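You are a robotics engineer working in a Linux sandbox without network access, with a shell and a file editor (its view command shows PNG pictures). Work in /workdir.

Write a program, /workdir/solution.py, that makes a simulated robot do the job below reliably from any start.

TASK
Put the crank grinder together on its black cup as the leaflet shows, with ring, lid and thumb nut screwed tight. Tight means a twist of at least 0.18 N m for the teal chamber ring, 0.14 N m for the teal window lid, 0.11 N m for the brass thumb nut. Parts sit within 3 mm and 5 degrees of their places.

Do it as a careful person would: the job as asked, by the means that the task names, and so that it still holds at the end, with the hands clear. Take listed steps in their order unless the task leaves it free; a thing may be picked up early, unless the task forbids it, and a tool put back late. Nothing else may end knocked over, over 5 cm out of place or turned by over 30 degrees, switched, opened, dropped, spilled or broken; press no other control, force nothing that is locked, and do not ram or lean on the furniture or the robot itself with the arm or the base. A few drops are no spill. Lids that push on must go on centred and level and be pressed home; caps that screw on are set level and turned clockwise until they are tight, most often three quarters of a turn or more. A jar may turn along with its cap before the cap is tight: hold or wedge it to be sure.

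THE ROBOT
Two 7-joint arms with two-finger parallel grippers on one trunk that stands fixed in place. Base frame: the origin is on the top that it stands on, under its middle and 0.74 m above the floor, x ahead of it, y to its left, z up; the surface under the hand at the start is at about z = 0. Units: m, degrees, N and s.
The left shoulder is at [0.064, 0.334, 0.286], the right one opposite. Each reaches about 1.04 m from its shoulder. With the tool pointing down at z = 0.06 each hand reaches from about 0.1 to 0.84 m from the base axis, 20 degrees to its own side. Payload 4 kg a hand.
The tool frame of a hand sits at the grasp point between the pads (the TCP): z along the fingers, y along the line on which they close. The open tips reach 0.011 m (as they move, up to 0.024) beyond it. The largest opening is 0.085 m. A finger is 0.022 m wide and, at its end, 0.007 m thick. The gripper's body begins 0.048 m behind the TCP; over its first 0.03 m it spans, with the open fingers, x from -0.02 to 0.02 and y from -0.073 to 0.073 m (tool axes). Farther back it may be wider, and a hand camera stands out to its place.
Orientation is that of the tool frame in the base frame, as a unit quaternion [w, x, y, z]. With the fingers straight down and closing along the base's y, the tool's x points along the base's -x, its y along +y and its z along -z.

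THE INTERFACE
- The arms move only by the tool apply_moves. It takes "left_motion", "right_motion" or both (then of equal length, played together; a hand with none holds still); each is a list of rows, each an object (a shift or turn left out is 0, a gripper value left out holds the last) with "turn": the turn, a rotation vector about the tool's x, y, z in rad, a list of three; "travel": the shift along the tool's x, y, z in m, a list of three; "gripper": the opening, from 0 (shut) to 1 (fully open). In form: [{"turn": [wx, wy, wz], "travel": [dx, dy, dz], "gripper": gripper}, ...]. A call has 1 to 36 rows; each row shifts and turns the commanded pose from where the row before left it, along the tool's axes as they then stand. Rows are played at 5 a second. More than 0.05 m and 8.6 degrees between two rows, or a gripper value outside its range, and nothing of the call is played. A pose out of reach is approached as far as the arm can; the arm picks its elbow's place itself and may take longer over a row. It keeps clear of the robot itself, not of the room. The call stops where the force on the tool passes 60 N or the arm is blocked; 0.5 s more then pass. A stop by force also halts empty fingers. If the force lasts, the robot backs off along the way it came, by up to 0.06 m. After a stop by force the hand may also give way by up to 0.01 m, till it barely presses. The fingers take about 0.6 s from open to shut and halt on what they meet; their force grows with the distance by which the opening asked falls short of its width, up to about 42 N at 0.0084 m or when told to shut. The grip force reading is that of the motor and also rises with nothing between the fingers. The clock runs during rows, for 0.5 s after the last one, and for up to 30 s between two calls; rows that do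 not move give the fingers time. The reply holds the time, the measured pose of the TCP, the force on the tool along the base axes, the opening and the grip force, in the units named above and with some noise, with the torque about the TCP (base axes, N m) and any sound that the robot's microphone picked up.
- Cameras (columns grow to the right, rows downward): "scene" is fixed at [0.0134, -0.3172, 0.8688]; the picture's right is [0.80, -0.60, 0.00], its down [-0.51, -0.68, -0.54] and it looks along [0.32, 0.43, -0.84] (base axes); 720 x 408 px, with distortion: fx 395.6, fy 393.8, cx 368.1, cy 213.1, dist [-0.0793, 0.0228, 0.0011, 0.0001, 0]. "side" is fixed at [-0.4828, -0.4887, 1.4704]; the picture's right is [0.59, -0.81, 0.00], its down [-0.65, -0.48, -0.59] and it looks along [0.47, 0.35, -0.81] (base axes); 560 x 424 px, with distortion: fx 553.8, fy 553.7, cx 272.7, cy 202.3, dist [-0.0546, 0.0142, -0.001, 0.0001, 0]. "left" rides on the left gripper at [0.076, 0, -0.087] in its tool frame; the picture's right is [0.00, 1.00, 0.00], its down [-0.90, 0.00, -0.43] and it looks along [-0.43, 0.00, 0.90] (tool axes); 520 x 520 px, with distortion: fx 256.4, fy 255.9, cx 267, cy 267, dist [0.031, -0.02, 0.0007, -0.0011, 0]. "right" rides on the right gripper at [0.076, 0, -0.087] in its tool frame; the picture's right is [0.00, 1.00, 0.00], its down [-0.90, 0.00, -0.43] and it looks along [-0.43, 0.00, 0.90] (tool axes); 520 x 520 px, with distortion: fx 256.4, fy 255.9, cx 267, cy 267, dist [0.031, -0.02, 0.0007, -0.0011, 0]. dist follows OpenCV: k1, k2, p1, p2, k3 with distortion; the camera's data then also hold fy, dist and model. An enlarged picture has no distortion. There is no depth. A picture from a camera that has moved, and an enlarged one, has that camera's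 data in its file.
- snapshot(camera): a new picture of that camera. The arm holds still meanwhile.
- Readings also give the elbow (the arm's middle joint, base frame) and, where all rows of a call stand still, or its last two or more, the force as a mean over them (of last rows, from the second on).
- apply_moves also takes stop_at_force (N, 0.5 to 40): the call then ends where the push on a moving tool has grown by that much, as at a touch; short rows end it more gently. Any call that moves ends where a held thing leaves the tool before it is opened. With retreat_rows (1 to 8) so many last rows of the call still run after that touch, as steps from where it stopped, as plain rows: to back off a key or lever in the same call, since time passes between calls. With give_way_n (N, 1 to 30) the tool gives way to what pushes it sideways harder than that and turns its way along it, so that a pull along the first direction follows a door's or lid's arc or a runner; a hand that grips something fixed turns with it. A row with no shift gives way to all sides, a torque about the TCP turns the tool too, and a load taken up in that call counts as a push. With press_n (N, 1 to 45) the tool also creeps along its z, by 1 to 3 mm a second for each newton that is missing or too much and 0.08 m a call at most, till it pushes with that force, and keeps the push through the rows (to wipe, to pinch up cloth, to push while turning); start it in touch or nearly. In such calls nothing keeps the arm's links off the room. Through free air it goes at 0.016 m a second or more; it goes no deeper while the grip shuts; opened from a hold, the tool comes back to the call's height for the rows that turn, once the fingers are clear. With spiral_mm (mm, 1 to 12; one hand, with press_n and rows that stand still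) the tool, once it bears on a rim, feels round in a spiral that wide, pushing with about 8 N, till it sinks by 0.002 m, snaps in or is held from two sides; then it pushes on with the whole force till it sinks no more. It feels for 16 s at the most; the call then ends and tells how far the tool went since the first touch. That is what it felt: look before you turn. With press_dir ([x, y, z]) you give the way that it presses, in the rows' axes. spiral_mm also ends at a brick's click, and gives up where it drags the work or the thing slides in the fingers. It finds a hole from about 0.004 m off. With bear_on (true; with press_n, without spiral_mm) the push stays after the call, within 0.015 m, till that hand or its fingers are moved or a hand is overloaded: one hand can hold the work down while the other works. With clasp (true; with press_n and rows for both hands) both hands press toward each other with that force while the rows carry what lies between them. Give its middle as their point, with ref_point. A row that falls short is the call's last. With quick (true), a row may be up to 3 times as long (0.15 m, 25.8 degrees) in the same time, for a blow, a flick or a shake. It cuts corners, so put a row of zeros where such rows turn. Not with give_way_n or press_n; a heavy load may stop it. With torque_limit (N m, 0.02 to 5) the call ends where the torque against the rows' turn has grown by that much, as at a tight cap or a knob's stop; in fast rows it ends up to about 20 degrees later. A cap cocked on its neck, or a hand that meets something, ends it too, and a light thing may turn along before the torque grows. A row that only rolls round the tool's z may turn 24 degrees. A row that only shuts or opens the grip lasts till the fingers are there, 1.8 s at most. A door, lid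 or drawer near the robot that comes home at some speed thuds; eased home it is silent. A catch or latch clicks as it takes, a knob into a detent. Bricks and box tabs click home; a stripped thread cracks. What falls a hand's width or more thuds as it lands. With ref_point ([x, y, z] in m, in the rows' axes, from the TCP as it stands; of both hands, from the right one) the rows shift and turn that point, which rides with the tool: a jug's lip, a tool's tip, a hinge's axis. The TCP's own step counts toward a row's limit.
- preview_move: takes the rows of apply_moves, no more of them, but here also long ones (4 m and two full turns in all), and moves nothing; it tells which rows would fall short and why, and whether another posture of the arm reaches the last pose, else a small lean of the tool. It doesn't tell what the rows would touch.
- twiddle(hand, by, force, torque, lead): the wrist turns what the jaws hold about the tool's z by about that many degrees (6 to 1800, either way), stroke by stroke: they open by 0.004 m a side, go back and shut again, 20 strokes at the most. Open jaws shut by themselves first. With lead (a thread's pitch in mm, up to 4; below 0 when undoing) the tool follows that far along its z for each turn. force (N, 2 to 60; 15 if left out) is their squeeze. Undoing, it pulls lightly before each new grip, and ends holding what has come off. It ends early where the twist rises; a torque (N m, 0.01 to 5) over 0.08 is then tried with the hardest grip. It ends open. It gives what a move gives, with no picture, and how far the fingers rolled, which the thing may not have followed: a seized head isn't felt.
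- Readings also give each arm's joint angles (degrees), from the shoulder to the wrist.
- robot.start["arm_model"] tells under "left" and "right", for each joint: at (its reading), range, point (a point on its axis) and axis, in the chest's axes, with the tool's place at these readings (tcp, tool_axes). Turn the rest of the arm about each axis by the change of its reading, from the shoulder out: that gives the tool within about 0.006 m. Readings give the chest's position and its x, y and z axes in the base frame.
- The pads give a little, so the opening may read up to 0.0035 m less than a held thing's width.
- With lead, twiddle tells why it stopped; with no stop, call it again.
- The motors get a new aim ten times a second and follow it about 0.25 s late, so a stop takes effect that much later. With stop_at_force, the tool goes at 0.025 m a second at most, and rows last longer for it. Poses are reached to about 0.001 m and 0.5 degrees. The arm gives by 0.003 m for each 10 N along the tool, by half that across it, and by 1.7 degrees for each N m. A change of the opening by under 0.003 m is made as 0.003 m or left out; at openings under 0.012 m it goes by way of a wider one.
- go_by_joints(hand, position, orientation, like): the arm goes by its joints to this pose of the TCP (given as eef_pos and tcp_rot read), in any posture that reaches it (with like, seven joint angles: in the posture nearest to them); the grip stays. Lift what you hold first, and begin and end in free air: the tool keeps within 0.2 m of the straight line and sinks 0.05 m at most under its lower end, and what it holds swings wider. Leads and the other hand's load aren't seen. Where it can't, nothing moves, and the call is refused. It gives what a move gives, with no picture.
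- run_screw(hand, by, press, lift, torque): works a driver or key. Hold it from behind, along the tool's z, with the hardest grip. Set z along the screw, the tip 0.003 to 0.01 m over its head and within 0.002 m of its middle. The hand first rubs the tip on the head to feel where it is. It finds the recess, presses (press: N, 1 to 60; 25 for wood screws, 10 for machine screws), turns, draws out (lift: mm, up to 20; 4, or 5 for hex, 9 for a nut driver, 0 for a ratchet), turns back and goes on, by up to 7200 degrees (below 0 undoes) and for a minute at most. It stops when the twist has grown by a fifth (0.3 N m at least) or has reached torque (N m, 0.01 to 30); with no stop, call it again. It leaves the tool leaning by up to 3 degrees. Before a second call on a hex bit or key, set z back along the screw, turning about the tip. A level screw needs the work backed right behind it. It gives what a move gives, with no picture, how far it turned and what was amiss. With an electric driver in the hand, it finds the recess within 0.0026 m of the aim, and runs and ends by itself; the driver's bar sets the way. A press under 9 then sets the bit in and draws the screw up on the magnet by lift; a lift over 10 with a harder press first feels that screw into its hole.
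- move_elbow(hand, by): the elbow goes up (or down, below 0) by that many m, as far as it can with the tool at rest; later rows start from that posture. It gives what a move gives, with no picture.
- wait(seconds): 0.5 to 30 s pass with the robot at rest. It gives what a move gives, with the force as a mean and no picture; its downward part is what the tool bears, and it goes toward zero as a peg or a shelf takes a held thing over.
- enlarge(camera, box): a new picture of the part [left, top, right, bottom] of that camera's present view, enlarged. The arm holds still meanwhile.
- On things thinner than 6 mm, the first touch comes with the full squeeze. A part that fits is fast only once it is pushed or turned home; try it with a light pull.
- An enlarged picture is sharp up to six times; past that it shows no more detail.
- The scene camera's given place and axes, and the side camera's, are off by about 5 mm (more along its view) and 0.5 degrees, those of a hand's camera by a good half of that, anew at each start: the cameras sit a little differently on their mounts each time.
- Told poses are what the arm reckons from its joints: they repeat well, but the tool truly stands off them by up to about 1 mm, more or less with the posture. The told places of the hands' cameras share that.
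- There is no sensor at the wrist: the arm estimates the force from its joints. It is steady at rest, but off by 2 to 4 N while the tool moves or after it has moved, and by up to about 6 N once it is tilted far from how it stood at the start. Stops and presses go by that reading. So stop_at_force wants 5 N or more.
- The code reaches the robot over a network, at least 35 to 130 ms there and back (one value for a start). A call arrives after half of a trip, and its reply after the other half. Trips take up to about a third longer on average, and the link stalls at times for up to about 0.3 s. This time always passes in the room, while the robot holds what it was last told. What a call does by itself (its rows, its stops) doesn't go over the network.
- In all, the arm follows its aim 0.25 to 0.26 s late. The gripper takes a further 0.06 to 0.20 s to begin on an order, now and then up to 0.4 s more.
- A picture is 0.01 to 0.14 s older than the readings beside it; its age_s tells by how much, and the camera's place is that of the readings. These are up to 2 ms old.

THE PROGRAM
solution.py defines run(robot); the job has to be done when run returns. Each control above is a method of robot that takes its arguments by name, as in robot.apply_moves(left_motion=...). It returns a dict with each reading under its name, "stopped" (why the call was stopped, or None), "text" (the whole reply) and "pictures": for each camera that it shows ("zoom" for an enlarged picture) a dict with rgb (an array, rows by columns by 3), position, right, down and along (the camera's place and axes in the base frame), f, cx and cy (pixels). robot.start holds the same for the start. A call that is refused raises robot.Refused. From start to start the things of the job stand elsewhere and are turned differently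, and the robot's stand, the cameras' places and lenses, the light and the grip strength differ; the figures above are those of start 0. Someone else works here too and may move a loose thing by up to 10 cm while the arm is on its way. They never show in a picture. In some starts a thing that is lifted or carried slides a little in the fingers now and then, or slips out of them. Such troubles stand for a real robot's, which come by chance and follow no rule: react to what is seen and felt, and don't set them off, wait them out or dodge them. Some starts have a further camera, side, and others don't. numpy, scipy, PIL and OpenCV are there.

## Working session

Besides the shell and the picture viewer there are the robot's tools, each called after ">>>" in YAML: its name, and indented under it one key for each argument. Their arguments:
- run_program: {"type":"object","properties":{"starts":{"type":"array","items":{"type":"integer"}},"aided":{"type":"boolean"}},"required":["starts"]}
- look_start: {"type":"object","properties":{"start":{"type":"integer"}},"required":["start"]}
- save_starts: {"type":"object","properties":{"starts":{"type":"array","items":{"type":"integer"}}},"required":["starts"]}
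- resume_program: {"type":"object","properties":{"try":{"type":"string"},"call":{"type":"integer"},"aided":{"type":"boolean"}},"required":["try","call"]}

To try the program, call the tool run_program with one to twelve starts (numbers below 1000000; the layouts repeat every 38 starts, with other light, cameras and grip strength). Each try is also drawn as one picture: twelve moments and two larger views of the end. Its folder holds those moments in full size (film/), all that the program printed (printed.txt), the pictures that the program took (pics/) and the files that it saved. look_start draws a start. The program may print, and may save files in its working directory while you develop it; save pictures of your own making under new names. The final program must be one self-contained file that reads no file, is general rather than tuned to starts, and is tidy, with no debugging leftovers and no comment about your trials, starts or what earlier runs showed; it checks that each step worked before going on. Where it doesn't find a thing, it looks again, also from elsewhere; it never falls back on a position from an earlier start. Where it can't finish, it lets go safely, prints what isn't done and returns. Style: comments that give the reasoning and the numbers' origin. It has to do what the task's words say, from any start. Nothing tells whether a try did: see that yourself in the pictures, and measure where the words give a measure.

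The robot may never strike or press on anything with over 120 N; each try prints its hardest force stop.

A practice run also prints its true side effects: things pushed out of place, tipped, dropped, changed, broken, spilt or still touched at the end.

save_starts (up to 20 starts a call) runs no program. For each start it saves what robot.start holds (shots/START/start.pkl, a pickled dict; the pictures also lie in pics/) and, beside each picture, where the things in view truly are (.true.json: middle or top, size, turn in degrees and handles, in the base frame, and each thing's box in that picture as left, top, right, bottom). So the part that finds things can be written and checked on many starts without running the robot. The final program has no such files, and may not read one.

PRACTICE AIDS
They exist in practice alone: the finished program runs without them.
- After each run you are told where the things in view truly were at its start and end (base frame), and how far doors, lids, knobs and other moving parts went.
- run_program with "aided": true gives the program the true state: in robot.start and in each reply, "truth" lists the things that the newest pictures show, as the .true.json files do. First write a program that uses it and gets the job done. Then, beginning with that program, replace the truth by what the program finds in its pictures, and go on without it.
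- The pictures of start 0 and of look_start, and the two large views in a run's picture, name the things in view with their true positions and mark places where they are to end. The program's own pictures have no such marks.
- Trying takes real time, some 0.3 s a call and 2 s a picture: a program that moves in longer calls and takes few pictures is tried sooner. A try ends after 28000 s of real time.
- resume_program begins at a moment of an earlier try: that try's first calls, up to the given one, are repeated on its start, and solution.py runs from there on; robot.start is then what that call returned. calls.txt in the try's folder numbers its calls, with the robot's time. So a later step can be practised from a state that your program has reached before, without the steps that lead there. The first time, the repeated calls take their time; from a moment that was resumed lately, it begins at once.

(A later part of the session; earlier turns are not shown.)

```bash
cd /workdir && ls src dev && wc -l src/*.py && cat src/a_head.py src/c_arm.py
```

```text
dev:
aid.py
build.sh
e1.py
e10.py
e11.py
e2.py
e3.py
e4.py
e5.py
e6.py
e7.py
e8.py
e9.py
fit1.py
fit2.py
fit3.py
fit4.py
hook.py
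kin0.py
lay.py
lib0.py
mont.py
off.py
resume.py
src_old1
sv.py
t_cal.py
t_col.py
t_held.py
t_leaf.py
t_leaf2.py
t_mask.py
t_mut.py
t_plan.py
t_start.py
t_sv.py
x_base.py

src:
a_head.py
c_arm.py
d_rig.py
e_view.py
f_parts.py
g_eyes.py
h_survey.py
i_bench.py
j_job.py
  112 src/a_head.py
  141 src/c_arm.py
  224 src/d_rig.py
  203 src/e_view.py
   58 src/f_parts.py
   65 src/g_eyes.py
  128 src/h_survey.py
  215 src/i_bench.py
  478 src/j_job.py
 1624 total
"""Assemble the crank grinder on its black cup."""
from collections import namedtuple
from itertools import chain

import cv2
import numpy as np
from scipy.spatial.transform import Rotation

MM = 0.001
UP = np.array([0.0, 0.0, 1.0])
LEVEL = np.array([1.0, 1.0, 0.0])
HANDS = ("left", "right")
SIDE = {"left": 1.0, "right": -1.0}
OTHER = {"left": "right", "right": "left"}


class Trouble(Exception):
    """A step did not work out; the caller may look again and repeat it."""


class Slipped(Trouble):
    """The held part has left the fingers."""


# ---------------------------------------------------------------- geometry

def vec(*values):
    return np.array(values, float)


def norm(v):
    return np.linalg.norm(v, axis=-1)


def wrap(angle, period=360.0):
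    return (angle + period / 2) % period - period / 2


def heading(v):
    return np.degrees(np.arctan2(v[..., 1], v[..., 0]))


def toward(yaw):
    """Level unit vector(s) with the given heading in degrees."""
    a = np.radians(yaw)
    return np.stack([np.cos(a), np.sin(a), np.zeros_like(a)], -1)


def rotation(rotvec):
    """Matrices for an array of rotation vectors (rad)."""
    rotvec = np.array(rotvec, float)
    return Rotation.from_rotvec(rotvec.reshape(-1, 3)).as_matrix().reshape(rotvec.shape + (3,))


def rotvec(matrix):
    return Rotation.from_matrix(matrix.reshape(-1, 3, 3)).as_rotvec().reshape(matrix.shape[:-1])


def spin(yaw):
    return rotation(np.radians(yaw)[..., None] * UP)


def apply(matrix, v):
    return np.einsum("...ij,...j->...i", matrix, v)


# A tool pose is six numbers: the TCP, the yaw in degrees (the heading of the tool's x, where the
# camera sits) and the level rotation vector, in degrees, by which the tool leans from straight
# down. Yaw is never wrapped, so a straight line between two poses says which way the wrist rolls.
DOWN = np.diag([1.0, -1.0, -1.0])


def pose_at(point, yaw, pitch=0.0):
    """A positive pitch swings the fingers toward the camera's side and the wrist away from it."""
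    return np.r_[point, yaw, -pitch * toward(yaw + 90.0)[:2]]


def axes_of(pose):
    lean = np.concatenate([pose[..., 4:6], np.zeros_like(pose[..., :1])], -1)
    return rotation(np.radians(lean)) @ spin(pose[..., 3]) @ DOWN


def pose_of(point, axes):
    hinge = np.cross(-UP, axes[:, 2])
    lean = hinge * np.arctan2(norm(hinge), -axes[2, 2]) / max(norm(hinge), 1e-12)
    return np.r_[point, heading(rotation(-lean) @ axes[:, 0]), np.degrees(lean[:2])]


def shifted(pose, shift):
    return pose + np.r_[shift, 0.0, 0.0, 0.0]


def backed(pose, distance):
    """The pose drawn back along its fingers."""
    return shifted(pose, -distance * axes_of(pose)[:, 2])


def turned(pose, pivot, angle):
    """The pose swung about the upright through the pivot."""
    turn = spin(angle)
    return np.r_[pivot + turn @ (pose[:3] - pivot), pose[3] + angle, turn[:2, :2] @ pose[4:]]


def reach(gap):
    """How far the finger tips stand beyond the TCP: 11 mm when open, and more as the 57.5 mm
    links swing in (24 mm when shut, as the robot's description says)."""
    return 0.011 + np.sqrt(0.0575 ** 2 - (gap / 2 - 0.0056) ** 2) - 0.044


def grip_pose(point, yaw, pitch, width, inset):
    """The pose whose pads, `width` apart, have the point `inset` behind their tips."""
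    return backed(pose_at(point, yaw, pitch), reach(width) - inset)


# ---------------------------------------------------------------- arms and obstacles

class Arm:
    """Kinematics of one arm from the robot's own model, for whole arrays of postures at once."""

    def __init__(self, start, hand):
        model = start["arm_model"][hand]
        chest, origin = np.array(start["chest axes"]).T, np.array(start["chest position"])
        self.at, self.range = np.array(model["at"]), np.array(model["range"])
        self.points = np.array(model["point"]) @ chest.T + origin
        self.axes = np.array(model["axis"]) @ chest.T
        self.axes /= norm(self.axes)[:, None]
        self.tcp = chest @ model["tcp"] + origin
        self.tool = chest @ np.array(model["tool_axes"]).T
        # With all joints at zero the arm points straight up: that shows the lengths of upper
        # arm, forearm and hand, and the sense in which each joint counts.
        tcp, self.zero_tool, points, axes = self.forward(np.zeros(7))
        self.sense = np.sign(axes[:, 1] + axes[:, 2])
        self.shoulder = np.r_[points[0, :2], points[1, 2]]
        self.lengths = np.diff([points[1, 2], points[3, 2], points[5, 2], tcp[2]])

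    def forward(self, q):
        """TCP, tool axes, and a point and the direction of each joint's axis."""
        turns = rotation(np.radians(q - self.at)[..., None] * self.axes)
        total, shift = np.broadcast_to(np.eye(3), q.shape[:-1] + (3, 3)), np.zeros(q.shape[:-1] + (3,))
        points, axes = [], []
        for i in range(7):
            points.append(total @ self.points[i] + shift)
            axes.append(total @ self.axes[i])
            total = total @ turns[..., i, :, :]
            shift = points[-1] - total @ self.points[i]
        return total @ self.tcp + shift, total @ self.tool, np.stack(points, -2), np.stack(axes, -2)

    def upright(self, poses):
        """Joint angles with the elbow straight up, good to a degree or two; NaN out of reach."""
        upper, fore, hand = self.lengths
        tool = axes_of(poses)
        wrist = poses[..., :3] - hand * tool[..., 2] - self.shoulder
        span = norm(wrist)
        with np.errstate(invalid="ignore"):
            elbow = np.arccos((span ** 2 - upper ** 2 - fore ** 2) / (2 * upper * fore))
        swing = np.arctan2(wrist[..., 1], wrist[..., 0])
        lift = np.arccos(wrist[..., 2] / span) - np.arctan2(fore * np.sin(elbow), upper + fore * np.cos(elbow))
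        forearm = spin(np.degrees(swing)) @ rotation(np.nan_to_num(lift + elbow)[..., None] * vec(0, 1, 0))
        rest = np.swapaxes(forearm, -1, -2) @ tool @ self.zero_tool.T
        angles = [swing, lift, 0 * swing, elbow, np.arctan2(rest[..., 1, 2], rest[..., 0, 2]),
                  np.arccos(np.clip(rest[..., 2, 2], -1, 1)), np.arctan2(rest[..., 2, 1], -rest[..., 2, 0])]
        return np.degrees(np.stack(angles, -1)) * self.sense

    def follow(self, q, paths):
        """Joint angles along paths (path, step, 6). apply_moves makes the least joint motion
        for each step, so the same rule foretells its postures; NaN where it would fall short."""
        q = np.tile(q, (len(paths), 1))
        tools, out = axes_of(paths), np.empty(paths.shape[:2] + (7,))
        lost = np.zeros(len(paths), bool)
        for k in range(paths.shape[1]):
            for _ in range(2):
                tcp, tool, points, axes = self.forward(q)
                error = np.concatenate([paths[:, k, :3] - tcp, rotvec(tools[:, k] @ np.swapaxes(tool, 1, 2))], 1)
                jac = np.concatenate([np.cross(axes, tcp[:, None] - points), axes], 2)
                gain = np.linalg.solve(np.swapaxes(jac, 1, 2) @ jac + 1e-4 * np.eye(6), error[..., None])
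                q = q + np.degrees(jac @ gain)[..., 0]
            lost |= norm(error[:, :3]) > 0.01
            out[:, k] = np.where(lost[:, None], np.nan, q)
        return out

    def slack(self, q):
        """Degrees to the nearest joint limit. A nearly straight elbow or wrist counts as a limit
        too: there the joints have to race for the tool to keep its line."""
        room = np.minimum(q - self.range[:, 0], self.range[:, 1] - q).min(-1)
        return np.nan_to_num(np.minimum(room, np.minimum(q[..., 3] - 20, np.abs(q[..., 5]) - 4)), nan=-99.0)

    def balls(self, q, gap):
        """Centres and radii of balls that cover hand, forearm and upper arm."""
        tcp, tool, points, _ = self.forward(np.nan_to_num(q))
        hand = hand_balls(gap)
        share = np.linspace(0, 1, 6)[1:, None]
        wrist, elbow = points[..., 5:6, :], points[..., 3:4, :]
        centres = [tcp[..., None, :] + hand[:, :3] @ np.swapaxes(tool, -1, -2),
                   wrist + share * (elbow - wrist), elbow + share * (self.shoulder - elbow)]
        return np.concatenate(centres, -2), np.r_[hand[:, 3], [0.052] * 5, [0.062] * 5]


def hand_balls(gap):
    """x, y, z and radius in the tool frame, measured on pictures that one hand took of the other."""
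    tip, balls = reach(gap), []
    for side in (-1, 1):
        balls += [(x, side * (gap / 2 + 0.004), tip - 0.005, 0.005) for x in (-0.006, 0.006)]
        balls += [(x, side * (gap / 2 + 0.007), tip - back, 0.008) for x in (-0.004, 0.004) for back in (0.015, 0.028)]
        balls += [(0, side * (gap / 2 + 0.013), tip - 0.052, 0.02),
                  (0, side * (0.042 + gap / 6), -0.058, 0.02), (0, side * (0.042 + gap / 6), -0.08, 0.02),
                  (0.058, side * 0.022, -0.15, 0.03)]
    balls += [(0, 0, -0.072, 0.026), (-0.04, 0, -0.098, 0.027), (0.083, 0, -0.097, 0.023), (0.055, 0, -0.113, 0.012)]
    balls += [(0, 0, z, 0.042) for z in (-0.12, -0.16, -0.21)] + [(0, 0, z, 0.05) for z in (-0.26, -0.31)]
    return np.array(balls)


# An obstacle is a function that gives the distance of points from its surface.

def outside(*excess):
    excess = np.stack(excess)
    return np.linalg.norm(np.maximum(excess, 0), axis=0) + np.minimum(excess.max(0), 0)


def drum(centre, radius, height):
    return lambda p: outside(norm(p[..., :2] - centre[:2]) - radius, p[..., 2] - height)


def block(centre, yaw, size):
    def distance(p):
        excess = np.abs((p - centre) @ spin(yaw)) - np.array(size) / 2
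        return outside(*np.moveaxis(excess, -1, 0))
    return distance


def rod(a, b, radius):
    def distance(p):
        share = np.clip((p - a) @ (b - a) / norm(b - a) ** 2, 0, 1)
        return norm(p - a - share[..., None] * (b - a)) - radius
    return distance


# The leaflet is an A3 board that leans back by 30 degrees on a stand 7 mm thick and 196 mm deep.
BOARD_WIDTH, BOARD_LENGTH, BOARD_LEAN, BOARD_DEPTH = 0.42, 0.304, np.radians(30), 0.196


def easel(foot, yaw):
    """foot: the middle of the board's lower edge; yaw: the heading from its face to its back."""
    def distance(p):
        back, side, up = np.moveaxis((p - foot) @ spin(yaw), -1, 0)
        return outside(up * np.sin(BOARD_LEAN) - back * np.cos(BOARD_LEAN), back - BOARD_DEPTH,
                       np.abs(side) - BOARD_WIDTH / 2, up - BOARD_LENGTH * np.cos(BOARD_LEAN))
    return distance


# The robot's trunk, measured on pictures: a round foot, a neck, a flat bracket and a pole that leans back.
TRUNK = [drum(vec(0, 0), 0.053, 0.037), drum(vec(0, 0), 0.038, 0.08),
         block(vec(-0.018, 0, 0.086), 0.0, (0.178, 0.058, 0.03)), rod(vec(0, 0, 0.09), vec(-0.14, 0, 0.7), 0.024),
         rod(vec(-0.14, 0, 0.7), vec(-0.08, 0, 0.95), 0.07)]
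```

```bash
cd /workdir && cat src/d_rig.py
```

```text
# ---------------------------------------------------------------- moving

FULL_GAP = 0.085
SHUT = 0.0


def opening(gap):
    return float(np.clip(gap / FULL_GAP, 0.0, 1.0))


def polyline(corners, step, turn=8.0):
    """Poses along straight legs, at most `step` and `turn` degrees apart. Each corner comes twice,
    so that the arm, which follows 0.25 s late, does not cut it."""
    poses = []
    for a, b in zip(corners[:-1], corners[1:]):
        d = b - a
        count = int(np.ceil(max(norm(d[:3]) / step, (abs(d[3]) + norm(d[4:])) / turn, 1e-6)))
        poses += [a] * bool(poses) + list(np.linspace(a, b, count + 1)[1:])
    return np.array(poses)


def rows_along(start, poses):
    poses = np.vstack([start, poses])
    tools = axes_of(poses)
    back = np.swapaxes(tools[:-1], 1, 2)
    return [{"travel": t.tolist(), "turn": w.tolist()}
            for t, w in zip(apply(back, np.diff(poses[:, :3], axis=0)), rotvec(back @ tools[1:]))]


class Rig:
    """The robot's readings, and motion that keeps clear of the obstacles it is told about."""

    def __init__(self, robot):
        self.robot = robot
        self.state = dict(robot.start)
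        self.arms = {hand: Arm(robot.start, hand) for hand in HANDS}
        # Each arm stands on a column of 47 mm radius with the shoulder's housing on top.
        self.body = TRUNK + [drum(arm.shoulder, 0.05, 0.3) for arm in self.arms.values()]
        self.housings = [rod(arm.shoulder - 0.06 * UP, arm.shoulder, 0.072) for arm in self.arms.values()]
        self.random = np.random.default_rng(0)
        # Rows count from the pose last commanded, which friction keeps up to 1 mm from the measured one.
        self.aims = {hand: self.pose(hand) for hand in HANDS}

    def call(self, name, **arguments):
        try:
            reply = getattr(self.robot, name)(**arguments)
        except self.robot.Refused as refusal:
            raise Trouble(f"{name} was refused: {refusal}") from None
        self.state.update(reply)
        return reply

    def pose(self, hand):
        w, x, y, z = self.state[hand + "_tcp_rot"]
        return pose_of(np.array(self.state[hand + "_eef_pos"]), Rotation.from_quat([x, y, z, w]).as_matrix())

    def joints(self, hand):
        return np.array(self.state[hand + "_joint angles"])

    def gap(self, hand):
        return float(np.clip(self.state[hand + "_finger_gap"], 0.0, FULL_GAP))

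    def play(self, hand, rows, **options):
        """Plays rows, 36 to a call. Returns why they stopped early, or None."""
        for first in range(0, len(rows), 36):
            batch = rows[first:first + 36]
            stopped = self.call("apply_moves", **{hand + "_motion": batch}, **options)["stopped"]
            if stopped:
                self.aims[hand] = self.pose(hand)
                if "left the tool" in stopped:
                    raise Slipped(stopped)
                return stopped
            point, tool = self.aims[hand][:3], axes_of(self.aims[hand])
            for row in batch:
                point, tool = point + tool @ row.get("travel", np.zeros(3)), tool @ rotation(row.get("turn", np.zeros(3)))
            # Pressing leaves the tool 6 mm short at most; more than that means a row was out of reach.
            self.aims[hand] = pose_of(point, tool) if norm(point - self.pose(hand)[:3]) < 0.008 else self.pose(hand)
        return None

    def glide(self, hand, poses, **options):
        return self.play(hand, rows_along(self.aims[hand], poses), **options)

    def line(self, hand, goal, step=0.02, **options):
        """Straight to a nearby pose, rolling the short way round."""
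        start = self.aims[hand].copy()
        start[3] = goal[3] - wrap(goal[3] - start[3])
        return self.glide(hand, polyline([start, goal], step), **options)

    def shift(self, hand, by, step=0.02, **options):
        return self.line(hand, shifted(self.aims[hand], by), step, **options)

    def set_gap(self, hand, gap):
        self.play(hand, [{"gripper": opening(gap)}])

    def miss(self, hand):
        """By how much the tool is off the place commanded."""
        return self.pose(hand)[:3] - self.aims[hand][:3]

    def settle(self, hand):
        """For a hand in free air. The record of the commanded pose drifts, most after a stop, while
        friction scatters the measured one about it: the truth lies between the two."""
        error = self.pose(hand) - self.aims[hand]
        error[3] = wrap(error[3])
        self.aims[hand] = self.aims[hand] + error * (1.0 if norm(error[:3]) > 0.002 else 0.6)

    def relax(self, hand):
        """Takes the push off the tool without moving it."""
        self.shift(hand, self.miss(hand)[2] * UP)

    def limbs(self, looking=None):
        """Obstacles for the arms as they stand, without the hand whose camera is looking."""
        rods = []
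        for hand, arm in self.arms.items():
            tcp, _, points, _ = arm.forward(self.joints(hand))
            rods += [rod(arm.shoulder, points[3], 0.05), rod(points[3], points[5], 0.045)]
            rods += [rod(points[5], tcp, 0.06)] * (hand != looking)
        return rods

    def rate(self, hand, poses, gap, obstacles, load=None):
        """A mark up to 15 for each row of poses (row, pose, 6): 10 for 20 mm of room, 5 for 30
        degrees to the joint limits; minus infinity where the arm cannot go."""
        arm = self.arms[hand]
        q = arm.upright(poses)
        slack, marks = arm.slack(q).min(-1), np.full(len(poses), -np.inf)
        able = np.flatnonzero(slack > 3)
        if len(able):
            room = self.clearance(hand, q[able], gap, obstacles, load, other=False).min(-1)
            marks[able] = np.where(room > 0.002, 500 * np.minimum(room, 0.02) + np.minimum(slack[able], 30) / 6, -np.inf)
        return marks

    def clearance(self, hand, q, gap, obstacles, load=None, other=None):
        """Least distance, for each posture, of the arm and its load (balls in the tool frame)
        from the obstacles, the table, the robot's body and the other arm (joints, gap)."""
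        arm = self.arms[hand]
        centres, radii = arm.balls(q, gap)
        if load is not None:
            tcp, tool, _, _ = arm.forward(np.nan_to_num(q))
            centres = np.concatenate([tcp[..., None, :] + load[:, :3] @ np.swapaxes(tool, -1, -2), centres], -2)
            radii = np.r_[load[:, 3], radii]
        # The upper arm starts at its own shoulder, so it is left out against the body.
        low, low_radii = centres[..., :-5, :], radii[:-5]
        gaps = [(obstacle(low) - low_radii).min(-1) for obstacle in obstacles + self.body + self.housings]
        gaps.append((TRUNK[-2](centres) - radii).min(-1))
        # The table's height is known to a millimetre, so it needs less room than what was seen.
        gaps.append((low[..., 2] - low_radii).min(-1) + 0.012)
        if other is not False:
            others, other_radii = self.arms[OTHER[hand]].balls(*(other or (self.joints(OTHER[hand]), self.gap(OTHER[hand]))))
            squares = (centres ** 2).sum(-1)[..., None] + (others ** 2).sum(-1) - 2 * centres @ others.T
            gaps.append((np.sqrt(np.abs(squares)) - radii[:, None] - other_radii).min((-1, -2)))
        return np.min(gaps, 0)

    def reachable(self, hand, start, poses):
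        """The robot's own check, which also knows how far it keeps from itself."""
        picked = poses[np.unique(np.linspace(0, len(poses) - 1, 36).round().astype(int))]
        return "every row is in reach" in self.call("preview_move", **{hand + "_motion": rows_along(start, picked)})["text"]

    def routes(self, start, goal, attempt):
        """Corners of candidate paths: first straight and over the top, then by random detours."""
        middle = (start + goal) / 2
        top = max(start[2], goal[2])
        raised = lambda pose, z: np.r_[pose[:2], z, pose[3:]]
        if attempt == 0:
            yield [start, goal]
            for z in top + vec(0.0, 0.04, 0.1, 0.2):
                yield [start, raised(start, z), raised(goal, z), goal]
            return
        for _ in range(25):
            scatter = self.random.normal(size=6) * vec(0.05, 0.05, 0, 25, 4, 4) * attempt
            via = raised(middle + scatter, min(start[2], goal[2]) + self.random.choice([0, 0.03, 0.08, 0.16]) * attempt)
            z = max(via[2], top)
            yield [start, via, goal]
            yield [start, raised(start, z), raised(via, z), raised(goal, z), goal]

    def plan(self, hand, goal, obstacles, load=None, then=(), step=0.04, margin=0.015, attempts=4):
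        """Poses of a clear path to the goal from which the poses `then` can be reached in turn, or None."""
        arm, start, gap = self.arms[hand], self.aims[hand], self.gap(hand)
        goals = [goal + vec(0, 0, 0, 360 * k, 0, 0) for k in range(-2, 3) if abs(goal[3] + 360 * k - start[3]) < 400]
        slack_now = arm.slack(self.joints(hand))
        for attempt in range(attempts):
            routes = [route for end in goals for route in self.routes(start, end, attempt)]
            paths = [np.vstack([start, polyline(route, 0.02)]) for route in routes]
            tails = [polyline([path[-1]] + [pose + path[-1] - goal for pose in then], 0.03) if then else path[-1:]
                     for path in paths]
            count = max(len(path) + len(tail) for path, tail in zip(paths, tails))
            poses = np.array([np.vstack([path, tail] + [tail[-1]] * (count - len(path) - len(tail)))
                              for path, tail in zip(paths, tails)])
            joints = arm.follow(self.joints(hand), poses)
            costs = []
            for index in np.flatnonzero(arm.slack(joints).min(1) > min(2.5, slack_now - 0.5)):
                path = paths[index]
                clear = self.clearance(hand, joints[index, :len(path)], gap, obstacles, load)
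                # A path that begins or ends in a tight spot has to gain room as it leaves the spot.
                need = np.minimum.reduce([np.full(len(path), margin)] + [
                    clear[end] - 0.002 + 0.1 * norm(path[:, :3] - path[end, :3]) for end in (0, -1)])
                if (clear >= need).all() and clear[-1] > 0:
                    # Height costs extra with a load: what slips from low down stays upright.
                    height = 0 if load is None else 600 * path[:, 2].mean()
                    costs.append((len(path) + height, index))
            for _, index in sorted(costs)[:3]:
                if self.reachable(hand, start, poses[index, 1:]):
                    return polyline(routes[index], step)
        return None

    def travel(self, hand, goal, obstacles, load=None, then=()):
        """Goes to the goal by a clear path, gently with a load. Returns whether there was one."""
        path = self.plan(hand, goal, obstacles, load, then, 0.04 if load is None else 0.025)
        if path is not None:
            # The last rows stand still, so that the arm is at rest for the picture that follows.
            stopped = self.glide(hand, np.vstack([path, path[-1], path[-1]]))
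            if stopped or norm(self.pose(hand)[:3] - goal[:3]) > 0.012:
                raise Trouble(f"the {hand} arm fell short ({stopped or 'out of reach'})")
            self.settle(hand)
        return path is not None

    def straighten(self, hand):
        """Rows let the elbow wander sideways; this puts it back on top, as `upright` expects.
        For a hand high in free air."""
        like, (x, y, z, w) = self.arms[hand].upright(self.aims[hand]), Rotation.from_matrix(axes_of(self.aims[hand])).as_quat()
        if abs(self.joints(hand)[2]) > 25:
            try:
                self.call("go_by_joints", hand=hand, position=self.aims[hand][:3].tolist(), orientation=[w, x, y, z], like=like.tolist())
            except Trouble:
                self.call("move_elbow", hand=hand, by=0.3)
```

```bash
cd /workdir && cat src/j_job.py
```

```text
# ---------------------------------------------------------------- the job

# Where the grinder may be built: between the arms and before the leaflet, so on the table.
SITES = np.stack(np.meshgrid(np.arange(0.14, 0.47, 0.02), np.arange(-0.2, 0.21, 0.02), [0.0]), -1).reshape(-1, 3)
# The wrist rolls 175 degrees to either side of having its camera away from the shoulder.
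HALF_STROKE = 140.0
# The arm gives 1 mm for 1.8 N, so a pose 4 mm too low presses with about 7 N.
PRESS = 0.004
# A push that means a touch; the reading wanders by up to 4 N while the arm moves.
TOUCH = 6.0


class Job(Bench):
    """Picking, placing and screwing."""

    def bearing(self, hand):
        return heading(self.site - self.rig.arms[hand].shoulder)

    # ------------------------------------------------------------ picking and setting down

    def grasp(self, part, spot, yaw, pitch):
        """The pads meet the part 6 mm behind their tips; leaning, their corner stays off the table."""
        lean = np.radians(pitch)
        height = max(part.tip + 0.006, 0.0015 + 0.006 * np.cos(lean) + 0.011 * abs(np.sin(lean)))
        return grip_pose(spot.place(height * UP), yaw, pitch, part.width, 0.006)

    def grasps(self, part, spot):
        """Yaw and pitch of each way to take the part, its poses above and at the part, and a bonus."""
        yaws = spot.yaw + (vec(0, 180) if part is CRANK else np.arange(0, 360, 10.0))
        ways = np.array([(yaw, pitch) for yaw in yaws for pitch in (0, -12, 12, -24, 24, -36, 36)])
        rise = OVERHEAD + 0.008 - part.tip
        poses = np.array([[shifted(pose, rise * UP), pose] for pose in (self.grasp(part, spot, *way) for way in ways)])
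        return ways, poses, self.sight(poses[:, 0], spot.point, part) - 7 * (ways[:, 1] != 0) - np.abs(ways[:, 1]) / 8

    def pick(self, part):
        """Takes a loose part and lifts it over the others. Returns the hand."""
        rig, gap = self.rig, part.width + 0.018
        for _ in range(5):
            if part not in self.spots:
                self.locate(part)
            spot = self.spots[part]
            ways, poses, bonus = self.grasps(part, spot)
            hand, row = self.go(HANDS, poses, gap, self.others(part), bonus)
            fit = self.eyes.fit(hand, part, [spot], 0.008, leeway(part))
            if fit.support < SEEN:
                self.locate(part, near=spot.point)
                continue
            seen = self.spots[part] = standing(np.r_[fit.spot.point[:2], spot.point[2]], fit.spot.yaw)
            goal = self.grasp(part, seen, ways[row, 0] + wrap(seen.yaw - spot.yaw), ways[row, 1])
            rig.set_gap(hand, gap)
            rig.line(hand, np.r_[goal[:2], rig.aims[hand][2], goal[3:]])
            rig.settle(hand)
            if not rig.line(hand, goal, 0.005, stop_at_force=2 * TOUCH):
                rig.set_gap(hand, SHUT)
                if self.grips(hand, part.width):
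                    self.held[hand] = part, self.spots.pop(part).within(rig.pose(hand))
                    rig.shift(hand, OVERHEAD * UP, 0.012)
                    return hand
                rig.set_gap(hand, gap)
            self.rise(hand)
        raise Trouble(f"the {part.name} could not be picked up")

    def grips(self, hand, width):
        """The pads give by up to 3.5 mm."""
        return -0.0035 < self.rig.gap(hand) - width < 0.0025

    def rise(self, hand):
        """Straight up until the finger tips are over everything near them, and fully open."""
        point = self.rig.aims[hand][:3]
        tops = [spot.point[2] + part.height for part, spot in self.spots.items() if norm((spot.point - point)[:2]) < 0.09]
        self.rig.shift(hand, max(max(tops + [OVERHEAD]) + 0.012 + reach(self.rig.gap(hand)) - point[2], 0) * UP, 0.015)
        self.rig.set_gap(hand, FULL_GAP)
        self.rig.settle(hand)

    def carried(self, hand):
        return self.held[hand][1].carried(self.rig.pose(hand))

    def regard(self, hand):
        """Measures how the part sits in the fingers. It can only slide along the pads and turn
        about the line between them."""
        part, guess = self.held[hand][0], self.carried(hand)
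        if self.rig.gap(hand) < part.width - 0.005:
            raise Slipped(f"the {part.name} is not in the fingers")
        closing = axes_of(self.rig.pose(hand))[:, 1]
        for scope in (1, 3):
            guesses = guess.variants(0.003 * np.arange(-scope, scope + 1), np.arange(-12 * scope, 12 * scope + 1, 3.0)[:, None] * closing)
            fit = self.eyes.fit(hand, part, guesses, 0.003 * scope, leeway(part, 0.002, 0.05))
            if fit.support >= SEEN:
                self.held[hand] = part, fit.spot.within(self.rig.pose(hand))
                return fit.spot
        raise Trouble(f"the {part.name} can't be made out in the fingers")

    def lower(self, hand, point):
        """Lowers the held part toward the point, 2 mm past it at most, until it touches. Returns
        how far above the point it came to rest."""
        rig = self.rig
        goal = self.held[hand][1].level(point - 0.002 * UP, rig.aims[hand][3])
        rig.settle(hand)
        height = np.inf
        # A stop counts once a second push gets no farther: the force reading can stop a move by itself.
        while rig.line(hand, goal, 0.0015, stop_at_force=TOUCH) and rig.pose(hand)[2] < height - 0.001:
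            height = rig.pose(hand)[2]
            if self.carried(hand).point[2] < point[2] + 0.001:
                break
        return self.carried(hand).point[2] - point[2]

    def release(self, hand):
        part, spot = self.held[hand][0], self.carried(hand)
        self.rig.set_gap(hand, part.width + 0.014)
        del self.held[hand]
        self.record(part, standing(spot.point, spot.yaw if part is CRANK else 0.0))

    def set_down(self, hand, points, bonus):
        """Stands the held part on the best of the points."""
        part, _ = self.held[hand]
        self.regard(hand)
        yaws = np.arange(0, 360, 30.0)
        poses = np.array([[self.held[hand][1].level(point + height * UP, yaw) for height in (OVERHEAD, 0.004)]
                          for point in points for yaw in yaws])
        row = self.go([hand], poses, part.width + 0.014, self.spots, np.repeat(bonus, len(yaws)))[1]
        self.regard(hand)
        point = points[row // len(yaws)]
        self.rig.line(hand, self.held[hand][1].level(point + 0.012 * UP, self.rig.aims[hand][3]), 0.01)
        self.lower(hand, point)
        self.release(hand)
        self.spots[part] = standing(self.spots[part].point * LEVEL, self.spots[part].yaw)
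        self.rise(hand)

    def room(self, points, parts):
        """Distance of points on the table from the furniture and these parts."""
        return np.min([thing(points + 0.005 * UP) for thing in self.obstacles(parts) + self.rig.body], 0)

    def put_aside(self, hand):
        """Stands the held part in a free place that both arms reach upright."""
        room = self.room(SITES, self.spots)
        if self.built:
            room = np.minimum(room, norm(SITES - self.site) - 0.06)
        marks = 150 * np.minimum(room, 0.08) - 20 * norm(SITES - vec(0.3, 0, 0))
        best = np.argsort(-marks)[:25]
        self.set_down(hand, SITES[best], marks[best])

    # ------------------------------------------------------------ the site

    def holds(self, part, site):
        """Ways for one hand to hold the stack from the side while the other turns the part: the
        holder's poses short of and at its grip, and each holder's bonus.

        The cup turns on the table long before a thread is tight, and the jaws are too bulky to
        take it there, so for ring and lid the stack is lifted. Tipped by 80 degrees the hand clears
        the table with its pads 60 mm up. For the nut it is the crank's knob that has to be held."""
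        rig = self.rig
        pitch, heights, out, width = (85, [0.0945], CRANK_ARM, KNOB_WIDTH) if part is NUT else (80, [0.06, 0.075, 0.09, 0.11], 0, CUP.width)
        ways = np.array([(yaw, height) for yaw in np.arange(0, 360, 10.0) for height in heights])
        grips = np.array([grip_pose(site + height * UP - out * toward(yaw), yaw, pitch, width, 0.01) for yaw, height in ways])
        tops = np.array([[pose_at(site + 0.125 * UP, yaw + turn) for turn in range(-45, 46, 15)] for yaw, _ in ways])
        bonus = []
        for holder in HANDS:
            turner = OTHER[holder]
            # The two forearms and upper arms have to pass each other too.
            (a, a_radii), (b, b_radii) = (rig.arms[hand].balls(rig.arms[hand].upright(poses), FULL_GAP)
                                          for hand, poses in ((holder, grips), (turner, tops[:, 3])))
            apart = (norm(a[:, -12:, None] - b[:, None, -12:]) - a_radii[-12:, None] - b_radii[-12:]).min((1, 2))
            marks = np.repeat(rig.rate(turner, tops[::len(heights)], 0.07, self.furniture), len(heights))
            bonus.append(np.where(apart > 0.03, marks + 30 * np.minimum(apart, 0.15) - 100 * (ways[:, 1] - heights[0]), -np.inf))
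        return np.array([[backed(grip, 0.06), grip] for grip in grips]), np.array(bonus)

    def rate_site(self, site):
        """The least of the marks for the work that is done there, 15 at best."""
        marks = []
        loose = self.obstacles(self.others(CUP))
        for hand in HANDS:
            yaws = heading(site - self.rig.arms[hand].shoulder) + np.linspace(-HALF_STROKE, HALF_STROKE, 15)
            poses = np.array([[pose_at(site + height * UP, yaw) for yaw in yaws for height in (0.045, 0.14)]])
            marks.append(self.rig.rate(hand, poses, 0.07, loose)[0])
        for part, obstacles in ((RING, loose), (NUT, self.furniture)):
            poses, bonus = self.holds(part, site)
            marks.append((np.array([self.rig.rate(hand, poses, FULL_GAP, obstacles) for hand in HANDS]) + bonus).max() - 19.5)
        return min(marks) - 150 * max(0.065 - self.room(site, self.others(CUP)), 0)

    def choose_site(self):
        """Leaves the cup where it is if there is room to work; else takes it to where there is."""
        site, best = self.site, self.rate_site(self.site) + 1
        order = 20 * norm(SITES - vec(0.3, 0, 0)) - 150 * np.minimum(self.room(SITES, self.others(CUP)), 0.075)
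        for other in SITES[np.argsort(order)[:40]]:
            if best > 9.5:
                break
            site, best = max((site, best), (other, self.rate_site(other)), key=lambda pair: pair[1])
        if best == -np.inf:
            raise Trouble("there is no place where both arms can work")
        return site

    def place_cup(self):
        if CUP not in self.spots:
            self.locate(CUP)
        site = self.choose_site()
        if norm(site - self.site) > 0:
            self.set_down(self.pick(CUP), site[None], [0.0])
        self.built = [CUP]

    # ------------------------------------------------------------ putting a part on

    def see_stack(self, hand):
        """Measures where the stack stands, by its marker, which the crank may partly hide."""
        fit = self.eyes.fit(hand, self.marker, [self.spots[self.marker]], 0.008, leeway(self.marker))
        if fit.support < SEEN - 0.2 * (CRANK in self.built):
            raise Trouble("the stack is not where it was")
        self.record(self.marker, standing(np.r_[fit.spot.point[:2], self.spots[self.marker].point[2]]))
        return fit

    def shaft_yaw(self, fit):
        """The turn of the rotor's square, from the picture in which the stack was measured."""
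        tracer, yaws = Tracer(fit.tracer.view, SHAFT), np.arange(0, 90, 1.0)
        scores = [np.sqrt(np.minimum(tracer.profiles(standing(self.spots[ROTOR].point, yaw), 1)[3], 0.15)).mean() for yaw in yaws]
        return yaws[np.argmax(scores)]

    def deliveries(self, hand):
        """For each yaw the poses beside the stack (low, and high with the camera over the stack),
        over it and on it."""
        part, inside = self.held[hand]
        top = max(self.spots[other].point[2] + other.height for other in self.built) + 0.012
        top, aside = max(top, OVERHEAD), CRANK_ARM * (part is CRANK)
        rows = []
        for yaw in self.bearing(hand) + np.arange(HALF_STROKE, -HALF_STROKE - 1, -20):
            rows.append([inside.level(self.site + height * UP - back * toward(yaw), yaw)
                         for height, back in ((OVERHEAD, 0.08 + aside), (top, 0.08 + aside), (top, 0.07), (top, 0), (part.seat, 0))])
        return np.array(rows)

    def fetch(self, part):
        """Picks the part so that a hand can put it on upright; if need be by way of a free place."""
        for _ in range(3):
            hand = self.pick(part)
            if self.held[hand][1].carried(pose_at(self.site, 0.0)).tilt < 8:
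                return hand
            self.put_aside(hand)
        raise Trouble(f"the {part.name} can't be taken upright")

    def put_on(self, part):
        rig, hand = self.rig, self.fetch(part)
        poses = self.deliveries(hand)
        # A thread gets the longest first stroke from the first of the yaws.
        row = self.go([hand], poses[:, :4], part.width + 0.014, self.built, -0.05 * np.arange(len(poses)))[1]
        rig.glide(hand, polyline(poses[row, :3], 0.015))
        for _ in range(4):
            fit = self.see_stack(hand)
            self.regard(hand)
            inside, yaw, top = self.held[hand][1], rig.aims[hand][3], self.carried(hand).point[2]
            top = max(top, max(self.spots[other].point[2] + other.height for other in self.built) + 0.01)
            aside = rig.aims[hand].copy()
            if part is CRANK:
                yaw += wrap(self.shaft_yaw(fit) - inside.carried(inside.level(self.site, yaw)).yaw, 90.0)
            rig.line(hand, inside.level(self.site + top * UP, yaw), 0.015)
            rig.settle(hand)
            rig.line(hand, inside.level(self.site + (top - 0.007) * UP, yaw), 0.004)
            if self.lower(hand, self.site + (part.seat + part.thread) * UP) < 0.002:
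                break
            rig.shift(hand, (top - self.carried(hand).point[2]) * UP, 0.005)
            rig.line(hand, aside, 0.015)
        else:
            raise Trouble(f"the {part.name} does not go on")
        self.spots[part] = self.carried(hand)
        self.built.append(part)
        if part.thread:
            self.turn(hand, -HALF_STROKE - wrap(rig.aims[hand][3] - self.bearing(hand)))
        self.release(hand)
        if not part.thread:
            self.rise(hand)
            self.check(hand, part)
        return hand

    def see_top(self, hand, part):
        """Measures the place, height and tilt of a part on the stack."""
        spot = self.spots[part]
        if part is CRANK:
            # Until the nut holds it, the crank hangs toward its knob by some 7 degrees.
            guesses = [guess for yaw in np.arange(0, 360, 6.0) for guess in
                       standing(self.site + part.seat * UP, yaw).variants(turns=np.outer([0, 7], toward(yaw + 90)))]
        else:
            guesses = standing(self.site + part.seat * UP).variants(np.arange(-0.002, part.thread + 0.0041, 0.002))
        fit = self.eyes.fit(hand, part, guesses, 0.004, leeway(part, 0.003, 0.03))
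        if fit.support < SEEN - 0.15 * (part is CRANK):
            raise Trouble(f"the {part.name} is not seen on the stack")
        return fit.spot

    def check(self, hand, part):
        spot = self.see_top(hand, part)
        if abs(spot.point[2] - part.seat) > 0.002 or spot.tilt > (12 if part is CRANK else 4):
            raise Trouble(f"the {part.name} does not sit home")
        self.spots[part] = standing(self.site + part.seat * UP, spot.yaw)

    # ------------------------------------------------------------ screwing

    def turn(self, hand, angle, press=PRESS):
        """Turns the held part about its own axis while pressing it down."""
        rig, axis = self.rig, self.carried(hand).point
        pressed = shifted(rig.aims[hand], -press * UP)
        angles = np.linspace(0, angle, int(abs(angle) / 8) + 2)
        stopped = rig.glide(hand, [turned(pressed, axis, step) for step in angles])
        rig.relax(hand)
        if stopped:
            raise Trouble(f"turning was stopped: {stopped}")

    def roll_to(self, hand, yaw):
        """Rolls the open, upright hand to the yaw, the way round that the wrist allows."""
        rig = self.rig
        rig.line(hand, pose_at(rig.aims[hand][:3], rig.aims[hand][3]))
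        angle = wrap(yaw - self.bearing(hand)) - wrap(rig.aims[hand][3] - self.bearing(hand))
        count = int(abs(angle) / 20) + 1
        rig.play(hand, [{"turn": [0.0, 0.0, -np.radians(angle) / count]}] * count + [{}])
        rig.settle(hand)

    def take_top(self, hand, part, lift=0.0):
        """Shuts the fingers, which stand round or over the top part, on it. Returns its height."""
        rig = self.rig
        guesses = standing(self.site + (lift + part.seat) * UP).variants(np.arange(-0.002, part.thread + 0.0041, 0.002))
        fit = self.eyes.fit(hand, part, guesses, 0.005, leeway(part, 0.003))
        if fit.support < SEEN:
            raise Trouble(f"the {part.name} is not seen on the stack")
        self.record(part, fit.spot)
        rig.set_gap(hand, part.width + 0.014)
        goal = self.grasp(part, fit.spot, rig.aims[hand][3], 0.0)
        rig.line(hand, np.r_[goal[:2], rig.aims[hand][2], goal[3:]])
        rig.line(hand, goal, 0.008)
        rig.set_gap(hand, SHUT)
        if not self.grips(hand, part.width):
            raise Trouble(f"the fingers missed the {part.name}")
        self.held[hand] = part, fit.spot.within(rig.pose(hand))
        return fit.spot.point[2] - lift - part.seat

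    def run_down(self, hand, part):
        """Screws with one hand until the part sinks no more. The table's friction holds the stack
        against a free thread, and lets it turn along once the part is seated."""
        lead, heights = part.pitch * 2 * HALF_STROKE / 360, [np.inf, np.inf]
        for _ in range(int(part.thread / lead) + 5):
            self.roll_to(hand, self.bearing(hand) + HALF_STROKE)
            heights.append(self.take_top(hand, part))
            self.turn(hand, -2 * HALF_STROKE)
            self.release(hand)
            if heights[-1] < 0.3 * lead or heights[-3] - heights[-1] < 0.5 * lead:
                break
        self.rise(hand)
        if heights[-1] > part.thread - 0.001:
            raise Trouble(f"the {part.name}'s thread does not catch")

    def take_stations(self, part):
        """Brings the holder up to the stack from the side and the turner over it, with its camera
        away from the holder. Returns them and the holder's grip."""
        self.refresh()
        poses, bonus = self.holds(part, self.site)
        gap = KNOB_WIDTH + 0.025 if part is NUT else FULL_GAP
        holder, row = self.go(HANDS, poses, gap, self.others(*self.built), bonus)
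        self.rig.set_gap(holder, gap)
        grip, turner = poses[row, 1], OTHER[holder]
        top = max(self.spots[other].point[2] + other.height for other in self.built)
        hover = pose_at(self.site + (top + 0.03) * UP, grip[3] + 40)
        self.go([turner], hover[None, None], FULL_GAP, self.spots, alone=False)
        return holder, turner, grip

    def twist(self, holder, nut):
        """The clockwise twist about the stack's axis, as far as the readings show."""
        if nut:
            return -CRANK_ARM * np.cross(-toward(self.rig.pose(holder)[3]), self.rig.state[holder + "_wrist_force"])[2]
        return self.rig.state[OTHER[holder] + "_torque"][2]

    def tighten(self, part):
        """Tightens the ring against the cup or the lid against the ring, with the stack lifted."""
        rig = self.rig
        holder, turner, grip = self.take_stations(part)
        # The pads are 22 mm broad: at these heights on the stack they touch the one part below.
        pad = 0.002 if part is RING else 0.03
        lift = (grip[:3] + (reach(CUP.width) - 0.01) * axes_of(grip)[:, 2])[2] - pad
        self.take_top(turner, part)
        rig.shift(turner, lift * UP, 0.008)
        spot = self.regard(turner)
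        self.record(part, standing(spot.point))
        lift = spot.point[2] - part.seat
        rig.line(holder, grip_pose(self.site + (lift + pad) * UP, grip[3], 80, CUP.width, 0.01), 0.01)
        rig.set_gap(holder, SHUT)
        if not self.grips(holder, CUP.width):
            raise Trouble("the holding hand missed the stack")
        for stroke in range(6):
            if stroke:
                self.release(turner)
                self.roll_to(turner, grip[3] + 40)
                self.take_top(turner, part, lift)
            if self.wind(turner, holder, 80, 2, 0.45) >= 0.3:
                break
        else:
            raise Trouble(f"the {part.name} does not get tight")
        rig.set_gap(holder, FULL_GAP)
        rig.line(holder, backed(rig.aims[holder], 0.06), 0.015)
        self.regard(turner)
        rig.line(turner, self.held[turner][1].level(self.site + (part.seat + 0.008) * UP, rig.aims[turner][3]), 0.008)
        self.lower(turner, self.site + part.seat * UP)
        self.release(turner)
        self.rise(turner)
        self.check(turner, part)
        self.park(turner)
        self.park(holder)

    def wind(self, turner, holder, sweep, piece, enough):
        """Turns clockwise piece by piece until there is enough twist; returns the most it felt."""
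        rig, axis, nut = self.rig, self.carried(turner).point, self.held[turner][0] is NUT
        rig.call("wait", seconds=0.5)
        start, felt = self.twist(holder, nut), []
        for _ in range(int(sweep / piece)):
            rig.glide(turner, [turned(rig.aims[turner], axis, -piece * share) for share in (0.5, 1)])
            felt.append(self.twist(holder, nut) - start)
            if felt[-1] >= enough or not nut and sum(twist > 0.3 for twist in felt) > 5:
                break
        return max(felt)

    def tighten_nut(self):
        rig = self.rig
        holder, turner, grip = self.take_stations(NUT)
        # The seated nut takes the crank along, so it serves to bring the knob round to the holder.
        for _ in range(5):
            self.see_stack(turner)
            self.spots[CRANK] = standing(self.site + CRANK.seat * UP, self.see_top(turner, CRANK).yaw)
            ahead = (self.spots[CRANK].yaw - grip[3] - 180 + 10) % 360 - 10
            if ahead < 10:
                break
            self.roll_to(turner, self.bearing(turner) + min(ahead / 2, HALF_STROKE))
            self.take_top(turner, NUT)
            self.turn(turner, -min(ahead, 2 * HALF_STROKE))
            self.release(turner)
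            self.rise(turner)
        else:
            raise Trouble("the knob does not come round")
        yaw = self.spots[CRANK].yaw + 180
        grip = grip_pose(self.site + 0.0945 * UP - CRANK_ARM * toward(yaw), yaw, 85, KNOB_WIDTH, 0.01)
        rig.line(holder, backed(grip, 0.035), 0.01)
        rig.line(holder, grip, 0.007)
        rig.set_gap(holder, SHUT)
        if not self.grips(holder, KNOB_WIDTH):
            raise Trouble("the holding hand missed the knob")
        most = 0.0
        for stroke in range(4):
            self.roll_to(turner, yaw + 22)
            self.take_top(turner, NUT)
            if not stroke:
                rig.shift(turner, -0.005 * UP)
                for angle in (-14, 5.3):
                    rig.glide(holder, [turned(rig.aims[holder], self.site, angle * share) for share in np.linspace(0, 1, 6)[1:]])
                yaw -= 8.7
                rig.set_gap(holder, KNOB_WIDTH + 0.004)
            most = max(most, self.wind(turner, holder, 45, 5, 0.24))
            rig.relax(turner)
            self.release(turner)
            if most >= 0.24:
                break
        rig.set_gap(holder, KNOB_WIDTH + 0.025)
        rig.line(holder, backed(rig.aims[holder], 0.06), 0.015)
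        self.rise(turner)
        self.check(turner, NUT)
        self.check(turner, CRANK)
        self.park(turner)
        self.park(holder)
        if most < 0.13:
            raise Trouble("the nut does not get tight")

    def assemble(self):
        self.explore()
        self.place_cup()
        for part in ORDER[1:]:
            hand = self.put_on(part)
            if part.thread:
                self.run_down(hand, part)
                self.tighten_nut() if part is NUT else self.tighten(part)


def run(robot):
    try:
        Job(robot).assemble()
        print("The grinder is assembled.")
    except Trouble as trouble:
        print(f"Not done: {trouble}.")
```

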